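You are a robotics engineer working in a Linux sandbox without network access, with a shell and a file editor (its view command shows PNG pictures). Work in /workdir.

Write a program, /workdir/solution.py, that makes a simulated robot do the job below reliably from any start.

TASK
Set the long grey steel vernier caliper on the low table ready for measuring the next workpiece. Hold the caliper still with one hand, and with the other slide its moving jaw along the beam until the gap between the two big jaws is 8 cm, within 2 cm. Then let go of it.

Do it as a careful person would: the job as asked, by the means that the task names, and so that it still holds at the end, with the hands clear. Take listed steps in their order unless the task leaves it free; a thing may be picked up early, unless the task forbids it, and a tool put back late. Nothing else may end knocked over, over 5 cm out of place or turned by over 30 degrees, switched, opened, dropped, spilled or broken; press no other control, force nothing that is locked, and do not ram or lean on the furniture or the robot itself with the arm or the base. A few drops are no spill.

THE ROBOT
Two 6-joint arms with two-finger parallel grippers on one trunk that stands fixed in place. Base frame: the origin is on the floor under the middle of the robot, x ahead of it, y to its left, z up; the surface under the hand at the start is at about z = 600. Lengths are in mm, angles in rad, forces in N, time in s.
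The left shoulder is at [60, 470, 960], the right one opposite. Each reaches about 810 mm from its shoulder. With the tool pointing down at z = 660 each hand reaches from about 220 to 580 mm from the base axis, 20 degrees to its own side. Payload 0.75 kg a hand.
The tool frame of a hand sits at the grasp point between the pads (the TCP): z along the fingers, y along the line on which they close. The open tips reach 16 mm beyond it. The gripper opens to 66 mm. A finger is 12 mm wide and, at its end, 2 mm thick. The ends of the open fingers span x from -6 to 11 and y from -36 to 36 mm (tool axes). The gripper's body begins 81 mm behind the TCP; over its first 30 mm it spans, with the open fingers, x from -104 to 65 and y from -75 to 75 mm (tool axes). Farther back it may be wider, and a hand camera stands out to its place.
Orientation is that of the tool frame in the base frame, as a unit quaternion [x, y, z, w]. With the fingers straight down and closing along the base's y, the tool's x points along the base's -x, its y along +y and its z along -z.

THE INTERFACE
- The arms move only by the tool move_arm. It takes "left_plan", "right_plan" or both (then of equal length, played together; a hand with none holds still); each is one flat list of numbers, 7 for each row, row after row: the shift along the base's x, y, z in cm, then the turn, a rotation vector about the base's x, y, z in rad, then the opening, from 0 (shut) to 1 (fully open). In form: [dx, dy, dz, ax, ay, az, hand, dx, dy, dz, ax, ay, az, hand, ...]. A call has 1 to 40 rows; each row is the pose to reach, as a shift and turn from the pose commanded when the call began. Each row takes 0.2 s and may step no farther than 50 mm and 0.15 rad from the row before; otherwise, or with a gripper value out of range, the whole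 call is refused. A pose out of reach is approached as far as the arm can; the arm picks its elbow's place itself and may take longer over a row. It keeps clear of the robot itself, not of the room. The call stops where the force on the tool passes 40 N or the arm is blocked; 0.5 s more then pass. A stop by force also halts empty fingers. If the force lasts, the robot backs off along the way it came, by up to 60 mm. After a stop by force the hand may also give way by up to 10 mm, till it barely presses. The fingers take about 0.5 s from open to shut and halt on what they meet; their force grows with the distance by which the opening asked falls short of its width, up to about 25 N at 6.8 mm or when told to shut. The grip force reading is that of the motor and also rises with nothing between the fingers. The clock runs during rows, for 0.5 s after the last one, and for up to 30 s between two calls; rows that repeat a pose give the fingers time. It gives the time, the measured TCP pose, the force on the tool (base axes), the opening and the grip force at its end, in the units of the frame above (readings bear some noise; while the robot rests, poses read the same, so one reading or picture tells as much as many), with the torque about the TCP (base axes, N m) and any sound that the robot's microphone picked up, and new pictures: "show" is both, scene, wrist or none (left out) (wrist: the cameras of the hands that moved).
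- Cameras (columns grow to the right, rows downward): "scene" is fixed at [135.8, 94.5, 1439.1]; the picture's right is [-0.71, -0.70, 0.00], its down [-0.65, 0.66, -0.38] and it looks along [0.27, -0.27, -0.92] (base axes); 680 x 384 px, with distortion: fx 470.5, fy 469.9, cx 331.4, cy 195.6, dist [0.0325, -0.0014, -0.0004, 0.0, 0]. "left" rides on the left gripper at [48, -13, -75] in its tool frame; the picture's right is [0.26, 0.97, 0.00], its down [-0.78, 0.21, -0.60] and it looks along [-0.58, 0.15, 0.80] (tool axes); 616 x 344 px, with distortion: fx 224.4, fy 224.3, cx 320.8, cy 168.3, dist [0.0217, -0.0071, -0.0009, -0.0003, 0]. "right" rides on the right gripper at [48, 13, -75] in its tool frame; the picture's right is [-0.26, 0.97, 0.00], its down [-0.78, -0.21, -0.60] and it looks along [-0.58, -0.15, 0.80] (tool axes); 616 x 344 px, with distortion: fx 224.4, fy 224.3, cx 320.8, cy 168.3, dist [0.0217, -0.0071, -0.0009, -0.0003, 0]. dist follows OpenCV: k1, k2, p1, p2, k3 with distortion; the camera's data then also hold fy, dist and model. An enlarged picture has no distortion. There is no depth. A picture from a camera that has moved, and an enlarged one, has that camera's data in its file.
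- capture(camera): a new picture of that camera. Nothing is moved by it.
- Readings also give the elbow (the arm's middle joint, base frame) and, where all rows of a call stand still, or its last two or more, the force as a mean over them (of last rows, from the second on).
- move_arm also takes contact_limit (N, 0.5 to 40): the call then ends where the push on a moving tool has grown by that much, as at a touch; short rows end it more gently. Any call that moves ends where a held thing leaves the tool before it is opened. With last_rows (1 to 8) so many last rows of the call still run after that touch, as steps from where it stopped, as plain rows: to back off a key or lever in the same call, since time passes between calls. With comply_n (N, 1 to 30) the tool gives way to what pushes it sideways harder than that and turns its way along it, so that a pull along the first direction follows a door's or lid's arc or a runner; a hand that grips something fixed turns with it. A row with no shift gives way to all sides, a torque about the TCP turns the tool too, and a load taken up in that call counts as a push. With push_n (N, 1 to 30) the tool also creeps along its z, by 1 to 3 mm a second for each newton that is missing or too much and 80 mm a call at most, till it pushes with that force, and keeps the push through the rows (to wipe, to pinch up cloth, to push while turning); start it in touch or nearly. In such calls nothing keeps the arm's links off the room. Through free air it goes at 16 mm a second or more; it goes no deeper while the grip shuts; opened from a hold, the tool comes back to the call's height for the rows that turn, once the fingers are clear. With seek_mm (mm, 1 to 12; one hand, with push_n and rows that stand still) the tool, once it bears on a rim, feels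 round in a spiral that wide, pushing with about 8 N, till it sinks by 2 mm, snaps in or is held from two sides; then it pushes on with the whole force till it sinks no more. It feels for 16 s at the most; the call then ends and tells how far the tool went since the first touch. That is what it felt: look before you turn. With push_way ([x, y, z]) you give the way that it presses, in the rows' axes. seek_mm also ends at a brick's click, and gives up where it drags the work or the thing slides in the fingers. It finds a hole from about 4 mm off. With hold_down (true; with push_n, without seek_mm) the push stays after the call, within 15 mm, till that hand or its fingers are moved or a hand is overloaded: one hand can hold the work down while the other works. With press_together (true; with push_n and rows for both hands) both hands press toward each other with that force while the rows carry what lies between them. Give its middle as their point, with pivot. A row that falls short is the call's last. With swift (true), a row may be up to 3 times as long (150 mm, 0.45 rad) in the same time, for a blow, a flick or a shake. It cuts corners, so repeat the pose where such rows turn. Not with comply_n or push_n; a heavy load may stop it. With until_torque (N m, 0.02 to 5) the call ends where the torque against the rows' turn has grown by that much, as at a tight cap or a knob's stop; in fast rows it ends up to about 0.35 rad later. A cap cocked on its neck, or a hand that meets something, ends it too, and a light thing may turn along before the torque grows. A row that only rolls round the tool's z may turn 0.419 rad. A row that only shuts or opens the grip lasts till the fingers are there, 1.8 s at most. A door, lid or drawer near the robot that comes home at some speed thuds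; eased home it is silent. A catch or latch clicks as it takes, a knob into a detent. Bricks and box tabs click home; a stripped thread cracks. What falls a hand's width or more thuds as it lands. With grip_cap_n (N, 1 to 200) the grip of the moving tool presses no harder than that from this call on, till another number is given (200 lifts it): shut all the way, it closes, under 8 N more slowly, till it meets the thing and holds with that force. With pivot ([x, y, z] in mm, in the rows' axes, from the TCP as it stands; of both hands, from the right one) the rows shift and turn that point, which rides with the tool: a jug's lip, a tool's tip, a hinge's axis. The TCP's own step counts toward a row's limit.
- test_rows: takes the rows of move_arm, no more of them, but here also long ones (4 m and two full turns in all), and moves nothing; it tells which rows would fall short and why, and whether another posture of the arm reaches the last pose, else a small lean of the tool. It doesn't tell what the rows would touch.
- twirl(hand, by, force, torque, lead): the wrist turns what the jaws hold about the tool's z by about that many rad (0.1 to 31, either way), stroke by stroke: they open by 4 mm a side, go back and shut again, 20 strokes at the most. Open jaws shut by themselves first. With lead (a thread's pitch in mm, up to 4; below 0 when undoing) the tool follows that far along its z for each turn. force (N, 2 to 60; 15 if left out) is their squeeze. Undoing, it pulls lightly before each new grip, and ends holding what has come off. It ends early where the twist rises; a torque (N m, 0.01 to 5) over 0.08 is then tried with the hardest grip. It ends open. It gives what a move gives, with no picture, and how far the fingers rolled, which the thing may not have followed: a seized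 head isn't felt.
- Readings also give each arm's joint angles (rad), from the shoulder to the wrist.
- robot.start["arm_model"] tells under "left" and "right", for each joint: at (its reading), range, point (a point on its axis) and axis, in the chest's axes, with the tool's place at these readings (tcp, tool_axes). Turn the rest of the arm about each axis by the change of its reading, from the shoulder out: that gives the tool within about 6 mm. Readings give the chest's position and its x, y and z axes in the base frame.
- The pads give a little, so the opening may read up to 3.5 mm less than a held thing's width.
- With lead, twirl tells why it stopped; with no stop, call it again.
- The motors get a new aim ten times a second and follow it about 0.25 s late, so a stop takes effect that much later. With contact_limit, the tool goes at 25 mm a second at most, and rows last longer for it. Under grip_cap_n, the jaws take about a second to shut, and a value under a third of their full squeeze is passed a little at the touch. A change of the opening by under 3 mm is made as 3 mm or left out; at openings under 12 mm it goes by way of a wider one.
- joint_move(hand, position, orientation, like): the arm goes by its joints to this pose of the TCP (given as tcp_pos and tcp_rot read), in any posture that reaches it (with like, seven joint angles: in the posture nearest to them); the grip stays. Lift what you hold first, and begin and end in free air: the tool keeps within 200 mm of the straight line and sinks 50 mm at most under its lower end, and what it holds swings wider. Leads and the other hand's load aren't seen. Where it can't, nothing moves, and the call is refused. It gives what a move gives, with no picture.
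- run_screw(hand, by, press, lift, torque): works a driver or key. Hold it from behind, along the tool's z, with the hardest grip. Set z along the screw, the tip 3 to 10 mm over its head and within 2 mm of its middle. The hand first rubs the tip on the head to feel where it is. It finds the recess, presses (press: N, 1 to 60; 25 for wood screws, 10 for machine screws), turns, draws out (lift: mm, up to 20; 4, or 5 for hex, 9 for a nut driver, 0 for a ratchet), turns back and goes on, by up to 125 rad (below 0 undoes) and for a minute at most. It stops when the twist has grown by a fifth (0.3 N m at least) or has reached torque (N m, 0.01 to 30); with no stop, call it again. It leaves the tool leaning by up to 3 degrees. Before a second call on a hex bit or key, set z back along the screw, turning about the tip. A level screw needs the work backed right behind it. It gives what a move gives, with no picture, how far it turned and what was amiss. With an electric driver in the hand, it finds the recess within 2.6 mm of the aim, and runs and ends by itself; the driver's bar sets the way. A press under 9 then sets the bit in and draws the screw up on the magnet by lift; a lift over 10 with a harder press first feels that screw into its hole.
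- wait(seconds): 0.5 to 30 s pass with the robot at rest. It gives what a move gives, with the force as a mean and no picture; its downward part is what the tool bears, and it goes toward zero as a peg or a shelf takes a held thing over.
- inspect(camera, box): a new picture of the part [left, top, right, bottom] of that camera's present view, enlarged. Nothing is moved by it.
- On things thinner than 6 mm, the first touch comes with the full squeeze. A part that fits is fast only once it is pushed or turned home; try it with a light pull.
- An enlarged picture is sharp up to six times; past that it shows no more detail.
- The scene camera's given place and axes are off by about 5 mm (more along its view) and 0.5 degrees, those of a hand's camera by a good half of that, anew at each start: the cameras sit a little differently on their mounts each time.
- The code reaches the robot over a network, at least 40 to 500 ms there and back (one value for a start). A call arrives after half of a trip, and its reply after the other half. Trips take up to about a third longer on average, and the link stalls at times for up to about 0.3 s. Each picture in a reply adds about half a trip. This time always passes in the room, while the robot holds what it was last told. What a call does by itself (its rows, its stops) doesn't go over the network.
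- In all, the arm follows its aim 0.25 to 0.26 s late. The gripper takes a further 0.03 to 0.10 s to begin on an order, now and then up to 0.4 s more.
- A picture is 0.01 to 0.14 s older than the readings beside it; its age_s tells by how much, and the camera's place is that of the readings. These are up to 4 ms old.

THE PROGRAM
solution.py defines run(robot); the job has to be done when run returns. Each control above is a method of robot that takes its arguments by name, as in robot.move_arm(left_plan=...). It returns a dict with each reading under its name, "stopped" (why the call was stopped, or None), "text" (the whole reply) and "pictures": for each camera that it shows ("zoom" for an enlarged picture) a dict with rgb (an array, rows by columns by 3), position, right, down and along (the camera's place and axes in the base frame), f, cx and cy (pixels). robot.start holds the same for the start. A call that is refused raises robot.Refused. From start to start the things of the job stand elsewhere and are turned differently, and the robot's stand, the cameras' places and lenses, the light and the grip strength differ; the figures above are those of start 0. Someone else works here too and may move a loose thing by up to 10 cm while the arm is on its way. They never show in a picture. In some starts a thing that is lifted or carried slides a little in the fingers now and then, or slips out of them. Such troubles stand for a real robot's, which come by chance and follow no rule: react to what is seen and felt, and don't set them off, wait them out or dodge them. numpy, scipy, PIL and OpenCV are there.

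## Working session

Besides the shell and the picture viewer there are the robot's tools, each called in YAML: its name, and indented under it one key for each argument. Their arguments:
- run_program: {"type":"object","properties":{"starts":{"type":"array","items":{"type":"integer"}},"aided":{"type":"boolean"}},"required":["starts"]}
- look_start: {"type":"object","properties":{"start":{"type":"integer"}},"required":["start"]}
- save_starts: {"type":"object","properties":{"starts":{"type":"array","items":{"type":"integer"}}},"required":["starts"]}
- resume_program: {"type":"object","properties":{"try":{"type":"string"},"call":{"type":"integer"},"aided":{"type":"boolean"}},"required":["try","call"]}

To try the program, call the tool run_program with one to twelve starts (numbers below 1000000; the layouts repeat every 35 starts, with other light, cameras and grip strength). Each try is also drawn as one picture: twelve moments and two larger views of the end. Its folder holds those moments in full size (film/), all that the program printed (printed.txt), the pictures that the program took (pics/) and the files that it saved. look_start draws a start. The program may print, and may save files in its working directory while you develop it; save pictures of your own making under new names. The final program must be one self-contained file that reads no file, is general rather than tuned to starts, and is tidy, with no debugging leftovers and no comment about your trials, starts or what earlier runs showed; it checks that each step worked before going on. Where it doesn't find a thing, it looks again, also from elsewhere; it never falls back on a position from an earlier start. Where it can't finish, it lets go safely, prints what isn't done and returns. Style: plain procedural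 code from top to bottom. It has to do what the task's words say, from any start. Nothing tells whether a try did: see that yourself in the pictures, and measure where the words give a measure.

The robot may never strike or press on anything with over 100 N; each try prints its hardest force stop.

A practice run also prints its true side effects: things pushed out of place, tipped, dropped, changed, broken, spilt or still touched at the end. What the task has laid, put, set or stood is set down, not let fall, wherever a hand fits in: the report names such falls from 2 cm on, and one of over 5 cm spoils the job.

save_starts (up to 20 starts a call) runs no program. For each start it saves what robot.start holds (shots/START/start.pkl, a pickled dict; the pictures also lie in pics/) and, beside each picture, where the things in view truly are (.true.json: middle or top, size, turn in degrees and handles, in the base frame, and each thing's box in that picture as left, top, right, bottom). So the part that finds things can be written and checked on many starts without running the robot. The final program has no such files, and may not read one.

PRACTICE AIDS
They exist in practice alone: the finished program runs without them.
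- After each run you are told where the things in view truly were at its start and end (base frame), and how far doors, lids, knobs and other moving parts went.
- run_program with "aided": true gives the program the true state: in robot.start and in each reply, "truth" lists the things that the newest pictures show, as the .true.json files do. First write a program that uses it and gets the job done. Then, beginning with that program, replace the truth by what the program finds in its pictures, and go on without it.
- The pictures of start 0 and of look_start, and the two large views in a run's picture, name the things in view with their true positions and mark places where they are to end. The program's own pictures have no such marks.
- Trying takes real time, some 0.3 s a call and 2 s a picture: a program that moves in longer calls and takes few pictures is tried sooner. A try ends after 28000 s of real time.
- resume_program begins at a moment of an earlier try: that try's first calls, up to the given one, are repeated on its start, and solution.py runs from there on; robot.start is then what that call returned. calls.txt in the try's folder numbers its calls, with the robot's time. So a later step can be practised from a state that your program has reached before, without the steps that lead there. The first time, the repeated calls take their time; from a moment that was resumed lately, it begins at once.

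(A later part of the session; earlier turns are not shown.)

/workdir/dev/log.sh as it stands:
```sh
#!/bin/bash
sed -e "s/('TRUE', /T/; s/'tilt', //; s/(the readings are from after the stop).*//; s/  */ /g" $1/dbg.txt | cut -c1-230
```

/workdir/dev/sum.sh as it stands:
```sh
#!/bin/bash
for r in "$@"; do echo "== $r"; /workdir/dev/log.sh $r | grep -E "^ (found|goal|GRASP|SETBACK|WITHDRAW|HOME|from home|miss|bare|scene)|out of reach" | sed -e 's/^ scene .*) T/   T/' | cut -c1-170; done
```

```bash
cd /workdir; dev/sum.sh runs/043_start20; dev/log.sh runs/043_start20 | grep -B9 "SETBACK a move" | cut -c1-190
```

```text
== runs/043_start20
   T[358.0, -2.0], 44.0, 0, [600.0, 607.0], 2.0)
 found ([359.8, -3.6, 603.7], [44.3, 0.1, -0.0], 'gap 3.4 match 0.83 n 415 jaws 0.55')
 goal [332.1 213.1 -75.7] dist 235.5
 GRASP left 125 [ 0. 0. -10.] 1
 SETBACK the caliper is not where it was seen
   T[283.0, -35.0], 50.0, 0, [600.0, 607.0], 2.1)
 found ([285.4, -37.7, 603.1], [50.5, 0.1, -0.0], 'gap 3.8 match 0.81 n 409 jaws 0.54')
 goal [375.2 202.6 -79.5] dist 229.7
 GRASP left 145 [ 0. -12. -5.] 1
 bare 0
 miss [ 1.2 1.9 -1.6] [ 2.2 -0.2 -0.2] friction 10.2
   T[373.0, 197.0], -82.0, 0, [600.0, 607.0], 2.0)
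 found ([374.5, 198.2, 600.3], [-81.6, 0.0, -0.1], 'gap 3.1 match 0.81 n 409 jaws 0.54')
 GRASP right 289.0 [ 0. 10. 0.] 1
 bare 0
 miss [-0.4 -0.3 3.8] [-0.3 -0.1 0.8] friction 10.4
 GRASP left 94.7 [ 0. -30. -4.] 0
 miss [-1.8 -0.7 -1.1] [-2.8 0.3 -0.1] friction 11.2
   T[370.0, 197.0], -81.0, 0, [600.0, 607.0], 74.9)
 found ([371.6, 197.6, 601.2], [-80.5, 0.0, -0.1], 'gap 76.7 match 0.96 n 503 jaws 1.00')
 goal [359.8 -3.6 44.3] dist 236.9 left 0.0
 GRASP left 65 [ 0. 0. -10.] 1
 bare 0
 miss [-1.5 0.1 0.7] [0.2 0.3 0.1] friction 10.4
 SETBACK a move was stopped: stopped in row 6 (left hand): the held thing left the tool; the commanded pose is now the measured one
   T[344.0, 194.0], -72.0, 0, [600.0, 607.0], 75.0)
 found ([343.6, 194.9, 601.0], [-71.3, 0.0, -0.0], 'gap 77.2 match 0.96 n 501 jaws 1.00')
 goal [359.8 -3.6 44.3] dist 222.8 left 0.0
 GRASP left 65 [ 0. 0. -10.] 1
 bare 0
 miss [-4.1 -0.5 1.5] [-0.3 0.7 0.3] friction 9.9
 SETBACK a move was stopped: stopped in row 2 (left hand): the held thing left the tool; the commanded pose is now the measured one
   T[325.0, 196.0], -69.0, 0, [600.0, 607.0], 75.0)
 found ([325.7, 196.1, 601.2], [-68.6, 0.0, -0.0], 'gap 77.2 match 0.96 n 501 jaws 1.00')
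 goal [359.8 -3.6 44.3] dist 221.9 left 0.0
 GRASP left 65 [ 0. 0. -10.] 1
 bare 0
 miss [-3.8 -0.8 1.1] [-0.6 0.4 0.7] friction 10.2
 SETBACK a move was stopped: stopped in row 2 (left hand): the held thing left the tool; the commanded pose is now the measured one
   T[307.0, 195.0], -67.0, 0, [600.0, 607.0], 75.1)
 found ([308.2, 196.1, 601.6], [-67.0, 0.0, -0.0], 'gap 77.3 match 0.95 n 499 jaws 1.00')
 goal [359.8 -3.6 44.3] dist 224.9 left 0.0
 GRASP left 65 [ 0. 0. -10.] 1
 bare 0
 miss [-4.3 -0.8 1.2] [-0.6 0.7 0.7] friction 11.7
 SETBACK a move was stopped: stopped in row 2 (left hand): the held thing left the tool; the commanded pose is now the measured one
   T[290.0, 197.0], -65.0, 0, [600.0, 607.0], 75.1)
 found ([290.9, 197.6, 601.5], [-64.9, -0.0, -0.1], 'gap 76.3 match 0.94 n 492 jaws 1.00')
 goal [359.8 -3.6 44.3] dist 226.6 left 0.0
 GRASP left 65 [ 0. 0. -10.] 1
 bare 0
 miss [-4.1 -0.2 0.8] [0.2 0.8 0.1] friction 9.4
 SETBACK a move was stopped: stopped in row 4 (left hand): the held thing left the tool; the commanded pose is now the measured one
   T[274.0, 199.0], -63.0, 0, [600.0, 608.0], 75.4)
 found ([274.6, 199.3, 602.2], [-62.6, -0.0, -0.0], 'gap 77.9 match 0.95 n 499 jaws 1.00')
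 goal [329.2 18.5 38.3] dist 211.1 left 24.7
 GRASP left 205 [ 0. -12. -5.] 1
 bare 0
 miss [1.5 2.2 0.4] [ 0.6 -0.2 0.3] friction 9.6
   T[330.0, 19.0], 39.0, 0, [600.0, 607.0], 77.1)
 found ([331.9, 18.2, 603.8], [39.0, 0.0, -0.0], 'gap 78.8 match 0.95 n 499 jaws 1.00')
 goal [349.8 -3.6 44.3] dist 16.9 left 10.0
 GRASP left 205 [ 0. -12. -10.] 0
 bare 0
 miss [1.5 3.9 4.9] [0.6 0.1 0.4] friction 8.8
 SETBACK a move was stopped: stopped in row 3 (left hand): the held thing left the tool; the commanded pose is now the measured one
   T[351.0, 2.0], 40.0, 0, [600.0, 607.0], 77.1)
 found ([352.4, 0.4, 603.7], [40.1, 0.0, -0.1], 'gap 78.7 match 0.96 n 500 jaws 1.00')
 from home 8.4
 291.0 left d [0. 0. 7.4] [0. 0. 0.] -> [380.3 130.8 616.1] F [1.4, -1.1, 0.6] w 26.7 T[370.0, 197.0], -81.0, 0, [600.0, 607.0], 74.9) 
 292.7 left d [0 0 0] [0. 0. 0.] -> [380.3 131. 616. ] F [11.4, -9.9, 0.3] w 16.6 T[370.0, 197.0], -81.0, 0, [600.0, 607.0], 74.9) 
 293.9 left d [0. 0. 3.] [0. 0. 0.] -> [379.9 131.3 616. ] F [13.9, -13.7, -5.3] w 16.6 T[369.0, 197.0], -81.0, 0, [600.0, 607.0], 74.9) 
 295.2 left d [0. 0. 3.] [0. 0. 0.] -> [379. 131.9 616.2] F [12.0, -11.5, -7.7] w 16.6 T[368.0, 198.0], -81.0, 0, [600.0, 607.0], 74.9) 
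 296.5 left d [0. 0. 3.] [0. 0. 0.] -> [377.8 133.2 616.2] F [12.4, -11.1, -8.5] w 16.6 T[367.0, 199.0], -81.0, 0, [600.0, 607.0], 75.0) 
 297.8 left d [0. 0. 3.] [0. 0. 0.] -> [375. 135.8 616. ] F [10.7, -10.3, -11.4] w 16.6 T[364.0, 202.0], -81.0, 0, [600.0, 607.0], 75.0) 
 299.2 left d [0. 0. 3.] [0. 0. 0.] -> [374.1 136.6 616.3] F [8.9, -9.0, -12.8] w 16.6 T[363.0, 203.0], -81.0, 0, [600.0, 608.0], 75.0) 
 300.6 left d [0. 0. 3.] [0. 0. 0.] -> [373.4 137. 618.1] F [11.3, -11.0, -14.5] w 16.6 T[363.0, 203.0], -81.0, 0, [600.0, 610.0], 75.0) 
 303.3 left d [-0.3 -5.2 3.9] [-0.9 -1.1 7.9] -> [373.8 132. 625.9] F [1.9, -1.8, -0.8] w 0.0 T[344.0, 194.0], -72.0, 0, [600.0, 607.0], 75.0) stopped in row 6 (left hand): the held thing le
 SETBACK a move was stopped: stopped in row 6 (left hand): the held thing left the tool; the commanded pose is now the measured one
--
 352.7 left d [-0. 0. -2.] [0. 0. 0.] -> [361.6 133.2 616.3] F [-10.2, 11.6, 16.2] w 26.5 T[344.0, 194.0], -72.0, 0, [600.0, 607.0], 75.0) 
 354.0 left d [0. 0. 7.5] [0. 0. 0.] -> [361.6 133.2 616.4] F [-1.3, 0.7, 5.1] w 26.4 T[344.0, 194.0], -72.0, 0, [600.0, 607.0], 75.0) 
 355.7 left d [0 0 0] [0. 0. 0.] -> [361.6 133.6 616.5] F [-6.8, 7.6, 5.1] w 16.6 T[340.0, 194.0], -71.0, 0, [600.0, 608.0], 75.0) 
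 357.1 left d [0. 0. 3.] [0. 0. 0.] -> [361.1 134. 616.5] F [-2.4, 2.8, 0.3] w 16.6 T[339.0, 194.0], -71.0, 0, [600.0, 608.0], 75.0) 
 358.4 left d [0. 0. 3.] [0. 0. 0.] -> [360. 134.9 616.4] F [7.6, -8.2, -9.2] w 16.6 T[338.0, 195.0], -71.0, 0, [600.0, 607.0], 75.0) 
 359.7 left d [0. 0. 3.] [0. 0. 0.] -> [358.2 136.4 616.2] F [9.4, -7.5, -12.0] w 16.6 T[337.0, 197.0], -71.0, 0, [600.0, 607.0], 75.0) 
 361.0 left d [0. 0. 3.] [0. 0. 0.] -> [356.9 137.8 616.3] F [10.0, -11.1, -14.4] w 16.6 T[335.0, 198.0], -71.0, 0, [600.0, 607.0], 75.0) 
 362.3 left d [0. 0. 3.] [0. 0. 0.] -> [355.8 138.8 616.8] F [10.3, -10.7, -16.8] w 16.6 T[334.0, 199.0], -71.0, 0, [600.0, 608.0], 75.0) 
 363.9 left d [0. 0. 3.] [0. 0. 0.] -> [356.7 138. 621. ] F [1.0, -1.1, 0.9] w 0.0 T[325.0, 196.0], -69.0, 0, [600.0, 607.0], 75.0) stopped in row 2 (left hand): the held thing left the tool
 SETBACK a move was stopped: stopped in row 2 (left hand): the held thing left the tool; the commanded pose is now the measured one
--
 410.1 left d [ 0. -0. -2.] [-0. -0. 0.] -> [345.5 135.1 617.4] F [-6.7, 4.9, 8.9] w 26.9 T[325.0, 196.0], -69.0, 0, [600.0, 607.0], 75.0) 
 411.4 left d [ 0. 0. -2.] [0. 0. 0.] -> [345.6 135.7 616.4] F [-11.3, 12.2, 15.8] w 26.7 T[325.0, 196.0], -69.0, 0, [600.0, 607.0], 75.0) 
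 412.7 left d [0. 0. 7.3] [0. 0. 0.] -> [345.6 135.6 616.5] F [2.6, -1.0, -0.4] w 26.7 T[325.0, 196.0], -69.0, 0, [600.0, 607.0], 75.0) 
 414.4 left d [0 0 0] [0. 0. 0.] -> [344.6 136.3 616.7] F [-2.6, 3.3, 0.5] w 16.6 T[320.0, 195.0], -68.0, 0, [600.0, 607.0], 75.0) 
 415.7 left d [0. 0. 3.] [0. 0. 0.] -> [343.6 137.4 616.5] F [-1.0, 1.9, -2.4] w 16.6 T[319.0, 196.0], -68.0, 0, [600.0, 608.0], 75.0) 
 417.0 left d [0. 0. 3.] [0. 0. 0.] -> [343. 137.8 616.9] F [4.5, -3.7, -7.6] w 16.6 T[318.0, 196.0], -68.0, 0, [600.0, 608.0], 75.0) 
 418.3 left d [0. 0. 3.] [0. 0. 0.] -> [341.7 138.9 616.4] F [9.3, -9.7, -11.4] w 16.6 T[317.0, 198.0], -68.0, 0, [600.0, 607.0], 75.1) 
 419.6 left d [0. 0. 3.] [0. 0. 0.] -> [339.9 141.1 616.6] F [9.7, -9.5, -15.5] w 16.6 T[315.0, 199.0], -68.0, 0, [600.0, 607.0], 75.1) 
 421.3 left d [0. 0. 3.] [0. 0. 0.] -> [341.1 140. 621.9] F [1.5, -0.3, 0.0] w 0.0 T[307.0, 195.0], -67.0, 0, [600.0, 607.0], 75.1) stopped in row 2 (left hand): the held thing left the tool
 SETBACK a move was stopped: stopped in row 2 (left hand): the held thing left the tool; the commanded pose is now the measured one
--
 468.2 left d [ 0. 0. -2.] [ 0. 0. -0.] -> [330.7 136.3 616.3] F [-10.9, 12.4, 14.3] w 26.7 T[307.0, 195.0], -67.0, 0, [600.0, 607.0], 75.1) 
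 469.5 left d [ 0. 0. -2.] [ 0. 0. -0.] -> [331. 136.3 616.2] F [-13.8, 16.4, 19.8] w 26.3 T[307.0, 195.0], -67.0, 0, [600.0, 607.0], 75.1) 
 470.9 left d [0. 0. 9.] [0. 0. 0.] -> [330.8 136.2 616.3] F [4.6, -4.7, -1.2] w 26.7 T[307.0, 195.0], -67.0, 0, [600.0, 607.0], 75.1) 
 472.6 left d [0 0 0] [0. 0. 0.] -> [330.6 136.1 616.5] F [-1.2, -0.4, 0.3] w 16.6 T[306.0, 194.0], -67.0, 0, [600.0, 607.0], 75.1) 
 473.9 left d [0. 0. 3.] [0. 0. 0.] -> [330.3 136.4 616.5] F [4.6, -5.6, -4.7] w 16.6 T[305.0, 195.0], -67.0, 0, [600.0, 607.0], 75.1) 
 475.1 left d [0. 0. 3.] [0. 0. 0.] -> [329.5 137.4 616.4] F [9.0, -9.2, -8.4] w 16.6 T[305.0, 196.0], -67.0, 0, [600.0, 607.0], 75.1) 
 476.4 left d [0. 0. 3.] [0. 0. 0.] -> [326.8 140.2 616.3] F [8.7, -10.4, -13.1] w 16.6 T[302.0, 199.0], -67.0, 0, [600.0, 607.0], 75.1) 
 477.7 left d [0. 0. 3.] [0. 0. 0.] -> [324.6 142.3 616.4] F [8.0, -10.5, -15.6] w 16.6 T[300.0, 201.0], -67.0, 0, [600.0, 607.0], 75.1) 
 479.4 left d [0. 0. 3.] [0. 0. 0.] -> [327.4 140.7 622.5] F [0.6, 0.8, 0.4] w 0.0 T[290.0, 197.0], -65.0, 0, [600.0, 607.0], 75.1) stopped in row 2 (left hand): the held thing left the tool
 SETBACK a move was stopped: stopped in row 2 (left hand): the held thing left the tool; the commanded pose is now the measured one
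--
 530.4 left d [0. 0. 7.5] [0. 0. 0.] -> [316.7 138.6 616.4] F [6.1, -6.6, -1.8] w 26.5 T[290.0, 197.0], -65.0, 0, [600.0, 607.0], 75.1) 
 532.1 left d [0 0 0] [0. 0. 0.] -> [316.1 139.2 616.3] F [8.0, -7.9, -0.2] w 16.6 T[289.0, 197.0], -65.0, 0, [600.0, 607.0], 75.1) 
 533.5 left d [0. 0. 3.] [0. 0. 0.] -> [315.8 139.4 616. ] F [6.9, -9.3, -5.2] w 16.6 T[288.0, 198.0], -65.0, 0, [600.0, 607.0], 75.2) 
 534.8 left d [0. 0. 3.] [0. 0. 0.] -> [314.9 140.5 616.2] F [7.7, -9.1, -8.8] w 16.6 T[287.0, 199.0], -65.0, 0, [600.0, 607.0], 75.4) 
 536.1 left d [0. 0. 3.] [0. 0. 0.] -> [313.1 142.2 616.1] F [7.8, -8.5, -10.7] w 16.6 T[285.0, 201.0], -65.0, 0, [600.0, 607.0], 75.4) 
 537.4 left d [0. 0. 3.] [0. 0. 0.] -> [311.4 144.2 616.1] F [7.5, -9.5, -12.7] w 16.6 T[283.0, 203.0], -65.0, 0, [600.0, 607.0], 75.4) 
 538.7 left d [0. 0. 3.] [0. 0. 0.] -> [310.9 144.9 618.4] F [6.6, -8.8, -16.7] w 16.6 T[283.0, 203.0], -65.0, 1, [600.0, 610.0], 75.4) 
 540.0 left d [0. 0. 3.] [0. 0. 0.] -> [311. 144.6 621.6] F [7.4, -8.4, -17.2] w 16.6 T[283.0, 203.0], -65.0, 1, [599.0, 614.0], 75.4) 
 541.9 left d [ 2.9 -7.6 0.7] [-0.9 -1.1 7. ] -> [313.7 140.9 623.8] F [4.7, -5.5, -1.5] w 0.0 T[274.0, 199.0], -63.0, 0, [600.0, 608.0], 75.4) stopped in row 4 (left hand): the held thing l
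 SETBACK a move was stopped: stopped in row 4 (left hand): the held thing left the tool; the commanded pose is now the measured one
--
 694.5 left d [0 0 0] [0. 0. 0.] -> [476.7 142.1 619.6] F [4.6, -3.3, 0.1] w 16.5 T[330.0, 20.0], 40.0, 0, [600.0, 607.0], 77.1) 
 695.8 left d [0. 0. 3.] [0. 0. 0.] -> [476.6 142.2 619.6] F [11.1, -9.4, -5.6] w 16.5 T[330.0, 20.0], 40.0, 0, [600.0, 607.0], 77.1) 
 697.1 left d [0. 0. 3.] [0. 0. 0.] -> [476.3 142.4 619.7] F [11.3, -10.0, -10.2] w 16.5 T[330.0, 20.0], 40.0, 0, [600.0, 607.0], 77.1) 
 698.4 left d [0. 0. 3.] [0. 0. 0.] -> [475.2 143.9 619.7] F [13.0, -12.7, -9.2] w 16.5 T[326.0, 24.0], 39.0, 0, [600.0, 607.0], 77.1) 
 699.7 left d [0. 0. 3.] [0. 0. 0.] -> [472.8 145.4 619.6] F [11.3, -10.1, -11.1] w 16.5 T[323.0, 26.0], 39.0, 0, [600.0, 607.0], 77.1) 
 701.1 left d [0. 0. 3.] [0. 0. 0.] -> [471.6 146.4 619.6] F [11.2, -11.0, -13.9] w 16.5 T[322.0, 27.0], 39.0, 0, [600.0, 607.0], 77.1) 
 702.3 left d [0. 0. 3.] [0. 0. 0.] -> [470.2 147.6 619.7] F [10.5, -10.4, -15.1] w 16.5 T[321.0, 28.0], 39.0, 0, [600.0, 607.0], 77.1) 
 704.1 left d [ 9.2 -9.4 5.9] [-0.6 -1.3 3. ] -> [479.5 140.8 629.5] F [-5.8, 7.5, -3.5] w 16.4 T[337.0, 13.0], 42.0, 3, [599.0, 624.0], 77.1) 
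 706.0 left d [ 2.6 -6.5 -3.9] [-0.6 0.1 3. ] -> [488.9 126.8 641.1] F [-0.4, -1.6, -0.7] w 0.0 T[351.0, 2.0], 40.0, 0, [600.0, 607.0], 77.1) stopped in row 3 (left hand): the held thing lef
 SETBACK a move was stopped: stopped in row 3 (left hand): the held thing left the tool; the commanded pose is now the measured one
```

```bash
cd /workdir; dev/sum.sh runs/043_start23 runs/043_start25; dev/log.sh runs/043_start23 | grep -A14 "w 35\.[0-9]" | head -60 | cut -c1-190
```

```text
== runs/043_start23
   T[231.0, -24.0], 71.0, 0, [600.0, 607.0], 2.0)
 found ([224.9, -18.3, 602.3], [70.8, 0.1, 0.0], 'gap 2.7 match 0.83 n 412 jaws 0.61')
 goal [277.7 -96.8 90.8] dist 78.2
 GRASP left 145 [0. 0. 0.] 0
 SETBACK the caliper is not where it was seen
   T[321.0, -66.0], 73.0, 0, [600.0, 607.0], -0.0)
 found ([316.8, -59.3, 602.0], [72.7, 0.0, -0.0], 'gap 0.4 match 0.96 n 404 jaws 1.00')
 goal [259.8 -86. 92.8] dist 117.1
 GRASP left 185 [0. 0. 0.] 0
 bare 0
 miss [ 4. 3.7 -2.7] [-0.3 -0.3 0.5] friction 9.2
 SETBACK a move was stopped: stopped in row 4 (left hand): the held thing left the tool; the commanded pose is now the measured one
   T[304.0, -73.0], 79.0, 0, [600.0, 607.0], -0.0)
 found ([300.6, -67.5, 603.3], [79.3, 0.2, -0.0], 'gap 0.3 match 0.95 n 404 jaws 1.00')
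 goal [247.3 -90.1 89.3] dist 84.3
 GRASP left 225 [0. 0. 0.] 0
 bare 0
 miss [ 4.2 4. -2.2] [-0.2 -0.3 -0.1] friction 10.3
   T[249.0, -102.0], 89.0, 0, [600.0, 607.0], -0.0)
 found ([243.8, -96.0, 602.5], [88.6, -0.1, -0.0], 'gap 0.4 match 0.96 n 404 jaws 1.00')
 GRASP left 289.0 [0. 0. 7.] 1
 bare 0
 miss [3.2 1.8 1.4] [ 0.2 -0.5 -0. ] friction 13.5
 GRASP right 92.0 [ 0. -30. 4.] 0
 miss [ 1.3 -0.9 1.9] [-0.2 -0. 0.3] friction 11.0
   T[243.0, -100.0], 88.0, 0, [600.0, 608.0], 87.5)
 found ([238.9, -94.9, 602.9], [88.0, -0.1, -0.0], 'gap 88.4 match 0.96 n 499 jaws 1.00')
 GRASP left 289.0 [ 0. 20. 7.] 1
 bare 0
 miss [ 0.7 -0. -0.5] [ 0.3 -0.5 0.2] friction 12.1
 GRASP right 180.0 [ 0. -30. 4.] 0
 miss [ 1.5 0.9 -0.5] [-0.6 -0.3 0.5] friction 11.2
   T[238.0, -101.0], 87.0, 0, [600.0, 607.0], 79.3)
 found ([234.7, -94.9, 603.0], [87.4, -0.2, -0.0], 'gap 80.3 match 0.96 n 502 jaws 1.00')
 goal [224.9 -18.3 70.8] dist 81.4 left 0.0
 GRASP left 225 [ 0. -25. 0.] 0
 bare 0
 miss [ 4.3 2.5 -5.6] [ 1.6 -0.5 0.6] friction 13.0
   T[230.0, -30.0], 71.0, 0, [600.0, 608.0], 79.3)
 found ([224.5, -24.4, 602.7], [70.7, 0.1, -0.0], 'gap 80.8 match 0.96 n 504 jaws 1.00')
 from home 6.2
== runs/043_start25
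   T[360.0, 4.0], 57.0, 0, [600.0, 607.0], 2.0)
 found ([372.3, 1.9, 599.7], [57.0, 0.1, -0.0], 'gap 3.0 match 0.95 n 406 jaws 1.00')
 goal [321. 198.4 -73. ] dist 256.9
 GRASP left 125 [ 0. 0. -5.] 1
 bare 0
 miss [-1.7 -0.1 6.1] [-1.1 0. -0.4] friction 9.4
   T[311.0, 194.0], -74.0, 0, [600.0, 607.0], 1.2)
 found ([321.4, 193.7, 600.4], [-73.7, 0.0, 0.0], 'gap 2.5 match 0.96 n 410 jaws 1.00')
 GRASP right 289.0 [ 0. 30. 0.] 1
 bare 0
 miss [ 4.6 -3. -3.2] [-0.8 -0.1 -0.4] friction 11.4
 GRASP left 94.1 [ 0. -10. 0.] 0
 miss [-2. -3.2 4. ] [-0.7 0.5 -0.2] friction 9.5
   T[308.0, 192.0], -74.0, 0, [600.0, 607.0], 79.6)
 found ([318.2, 191.6, 602.9], [-73.7, 0.1, -0.1], 'gap 80.1 match 0.98 n 509 jaws 1.00')
 goal [372.3 1.9 57. ] dist 262.1 left 0.0
 GRASP left 65 [ 0. 12. -5.] 1
 bare 0
 miss [-2.2 -1.1 5.6] [-0. 0.4 0.3] friction 8.3
 SETBACK a move was stopped: stopped in row 6 (left hand): the held thing left the tool; the commanded pose is now the measured one
   T[249.0, 152.0], -32.0, 0, [600.0, 607.0], 79.7)
 found ([258.6, 150.7, 604.2], [-31.4, -0.0, -0.2], 'gap 80.4 match 0.97 n 510 jaws 1.00')
 goal [372.3 1.9 57. ] dist 178.6 left 0.0
 GRASP left 65 [ 0. 12. -5.] 1
 bare 0
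 miss [ 0.3 -0.7 4.9] [-0.2 0.1 0.2] friction 9.6
 SETBACK a move was stopped: stopped in row 6 (left hand): the held thing left the tool; the commanded pose is now the measured one
   T[343.0, 2.0], 49.0, 0, [600.0, 608.0], 79.6)
 found ([356.3, 0.7, 602.0], [49.4, -0.0, -0.1], 'gap 80.3 match 0.97 n 509 jaws 1.00')
 goal [372.3 1.9 57. ] dist 19.0 left 0.0
 GRASP left 205 [ 0. 0. -10.] 0
 bare 0
 miss [-0.8 -1.6 12.3] [-0. -0. 0.1] friction 10.1
   T[360.0, 4.0], 57.0, 0, [600.0, 607.0], 79.6)
 found ([373.4, 2.3, 600.3], [57.4, 0.1, -0.1], 'gap 80.5 match 0.96 n 503 jaws 1.00')
 from home 1.1
 248.7 right d [0 0 0] [0. 0. 0.] -> [261.9 -7.9 623.1] F [2.6, 4.0, 0.0] w 35.2 T[243.0, -101.0], 88.0, 0, [600.0, 609.0], -0.0) 
 250.4 right d [ 0.5 19.9 2. ] [0. 0. 0.] -> [260.6 6.7 624. ] F [-6.2, -12.5, 8.9] w 35.2 T[242.0, -101.0], 88.0, 0, [601.0, 610.0], 16.0) 
 252.3 right d [ 2.2 25.3 1.1] [ 0.4 -0.5 0.2] -> [261.8 31. 623.5] F [-6.7, -14.2, 8.9] w 35.2 T[243.0, -100.0], 88.0, 1, [601.0, 612.0], 42.6) 
 254.0 right d [ 1.5 21.1 1.6] [ 0.3 -0.1 -0.1] -> [263. 52.6 622.7] F [-8.4, -16.6, 8.5] w 35.2 T[243.0, -100.0], 88.0, 1, [601.0, 613.0], 66.1) 
 255.7 right d [ 0.8 19.5 2.4] [ 0.4 0.1 -0.1] -> [264.3 68.5 623.7] F [-9.2, -18.4, 7.3] w 35.2 T[244.0, -100.0], 88.0, 2, [600.0, 618.0], 83.1) 
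 256.7 right d [-0.5 3.7 1.4] [ 0.1 0.1 -0.1] -> [264.5 72.4 623.5] F [-8.3, -18.3, 7.1] w 35.2 T[244.0, -100.0], 88.0, 2, [600.0, 618.0], 87.3) 
 258.1 right d [0. 0. 3.5] [0. 0. 0.] -> [264.3 72.5 623.5] F [-5.3, -10.4, 1.7] w 35.2 T[244.0, -100.0], 88.0, 2, [600.0, 618.0], 87.5) 
 259.2 right d [0. 0. 2.] [0. 0. 0.] -> [263.7 73.2 624.1] F [-0.5, -1.0, -3.4] w 61.2 T[243.0, -100.0], 88.0, 0, [600.0, 609.0], 87.5) 
 260.7 right d [ 0.8 -0.8 21.9] [ 0. -0.2 0.1] -> [264.3 74.4 641.2] F [7.5, 12.9, -14.6] w 61.2 T[243.0, -100.0], 88.0, 0, [600.0, 609.0], 87.5) 
 262.2 right d [ 1.1 -2. 29.8] [ 0. -0.2 0.1] -> [264.4 73.1 671.3] F [6.7, 15.3, -13.5] w 61.2 T[243.0, -100.0], 88.0, 0, [600.0, 609.0], 87.5) 
 263.3 left d [0. 0. 0.3] [0. 0. 0.] -> [256.4 189.6 619.5] F [-0.4, 0.5, 0.0] w 16.4 T[243.0, -100.0], 88.0, 0, [600.0, 609.0], 87.5) 
 264.4 left d [0. 0. 2.] [0. 0. 0.] -> [256. 189.8 619.6] F [0.8, -0.1, -5.3] w 42.4 T[243.0, -100.0], 88.0, 0, [600.0, 608.0], 87.5) 
 265.9 left d [ 0.5 -0.2 26.4] [-0.1 -0.1 0. ] -> [255.7 189.7 641.4] F [5.8, -8.4, -13.1] w 42.4 T[243.0, -100.0], 88.0, 0, [600.0, 608.0], 87.5) 
 267.5 left d [ 6.2 -0.1 29.6] [-0.1 -0.1 0. ] -> [261. 189.6 671.6] F [6.2, -7.7, -12.9] w 42.4 T[243.0, -100.0], 88.0, 0, [600.0, 608.0], 87.5) 
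 276.0 left d [120.3 126.3 111.5] [-0.2 -5.3 18.9] -> [382. 310.4 782.9] F [11.5, -6.8, -7.6] w 66.0 T[243.0, -100.0], 88.0, 0, [600.0, 608.0], 87.5) 
 276.0 right d [ 154.7 -325. 117.3] [-21.3 -3.9 -6. ] -> [ 420.9 -242.6 799. ] F [11.8, 7.4, -7.5] w 66.0 T[243.0, -100.0], 88.0, 0, [600.0, 608.0], 87.5) 
 279.5 left d [18.7 60.1 36.9] [ 1.2 -2. 7. ] -> [401.6 370.5 821. ] F [6.5, -3.2, -7.6] w 66.0 T[243.0, -100.0], 88.0, 0, [600.0, 608.0], 87.5) 
 279.5 right d [ -19.1 -123.7 30.9] [-9. 1.7 -3.7] -> [ 403.6 -364. 835.3] F [10.2, 2.9, -5.5] w 66.0 T[243.0, -100.0], 88.0, 0, [600.0, 608.0], 87.5) 
 scene ([238.1, -96.8, 601.0], [88.0, -0.0, -0.0], 'gap 88.5 match 0.86 n 445 jaws 0.93') T[243.0, -100.0], 88.0, 0, [600.0, 608.0], 87.5)
 found ([238.9, -94.9, 602.9], [88.0, -0.1, -0.0], 'gap 88.4 match 0.96 n 499 jaws 1.00')
 GRASP left 289.0 [ 0. 20. 7.] 1
--
 355.5 right d [0 0 0] [0. 0. 0.] -> [261.5 71.7 618.2] F [5.0, 10.6, -0.6] w 35.2 T[238.0, -101.0], 87.0, 0, [600.0, 609.0], 87.4) 
 356.8 right d [-0.3 -8.4 2. ] [0. 0. 0.] -> [260.7 64.4 618.6] F [8.2, 13.9, -4.6] w 35.2 T[238.0, -101.0], 87.0, 1, [600.0, 609.0], 79.7) 
 358.2 right d [0. 0. 0.] [0. 0. 0.] -> [260.7 64.1 618.6] F [7.0, 13.5, -3.8] w 35.2 T[238.0, -101.0], 87.0, 1, [600.0, 610.0], 79.4) 
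 359.2 right d [0. 0. 2.] [0. 0. 0.] -> [252.9 64.9 619.2] F [2.5, 12.0, -6.5] w 60.8 T[238.0, -101.0], 87.0, 1, [600.0, 610.0], 79.3) 
 360.7 right d [ 7.8 -0.5 26.8] [ 0.2 -0.4 -0.8] -> [263.8 55.9 633.9] F [7.5, 13.9, -13.7] w 61.2 T[238.0, -101.0], 87.0, 1, [600.0, 610.0], 79.3) 
 362.4 right d [ 2.3 8.5 37.1] [ 1.4 -0.4 0.9] -> [267.5 66. 670.6] F [6.8, 14.3, -13.3] w 61.2 T[238.0, -101.0], 87.0, 1, [600.0, 610.0], 79.3) 
 363.5 left d [0. 0. 0.7] [0. 0. 0.] -> [260. 195.4 619. ] F [0.7, -1.6, 0.1] w 16.4 T[238.0, -101.0], 87.0, 1, [600.0, 610.0], 79.3) 
 364.6 left d [0. 0. 2.] [0. 0. 0.] -> [259.6 195.7 619. ] F [4.3, -5.2, -12.3] w 42.2 T[238.0, -101.0], 87.0, 0, [600.0, 607.0], 79.3) 
 366.1 left d [ 0.5 -0.4 27. ] [-0.2 -0.2 -0.3] -> [260.5 194.7 644.3] F [6.4, -4.4, -14.2] w 42.2 T[238.0, -101.0], 87.0, 0, [600.0, 607.0], 79.3) 
 367.6 left d [ 2.8 0.6 26.7] [-0.3 -0.5 -0.4] -> [264.5 195.5 670.2] F [6.6, -8.0, -12.1] w 42.2 T[238.0, -101.0], 87.0, 0, [600.0, 607.0], 79.3) 
 376.1 left d [ 93. 84.4 100.1] [ 1.8 -11.9 -36.9] -> [351.9 278. 769.3] F [-2.9, 0.6, -9.4] w 66.0 T[238.0, -101.0], 87.0, 0, [600.0, 607.0], 79.3) 
 376.1 right d [ 148.1 -285.1 108.3] [-18.8 -4. -2.5] -> [ 417. -209.4 789.5] F [11.9, 8.4, -7.5] w 66.0 T[238.0, -101.0], 87.0, 0, [600.0, 607.0], 79.3) 
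 380.7 left d [42.5 96.1 49.7] [ 13.4 -7. -12.3] -> [396.5 372.6 817.5] F [-1.1, -0.6, -9.0] w 66.0 T[238.0, -101.0], 87.0, 0, [600.0, 607.0], 79.3) 
 380.7 right d [ -15.5 -156.1 40.2] [-11.8 1.7 -3.5] -> [ 402.7 -363.7 834.9] F [13.9, 4.8, -3.7] w 66.0 T[238.0, -101.0], 87.0, 0, [600.0, 607.0], 79.3) 
 scene ([233.9, -96.8, 601.1], [87.4, -0.1, -0.0], 'gap 80.5 match 0.88 n 457 jaws 0.96') T[238.0, -101.0], 87.0, 0, [600.0, 607.0], 79.3)
 found ([234.7, -94.9, 603.0], [87.4, -0.2, -0.0], 'gap 80.3 match 0.96 n 502 jaws 1.00')
 goal [224.9 -18.3 70.8] dist 81.4 left 0.0
```

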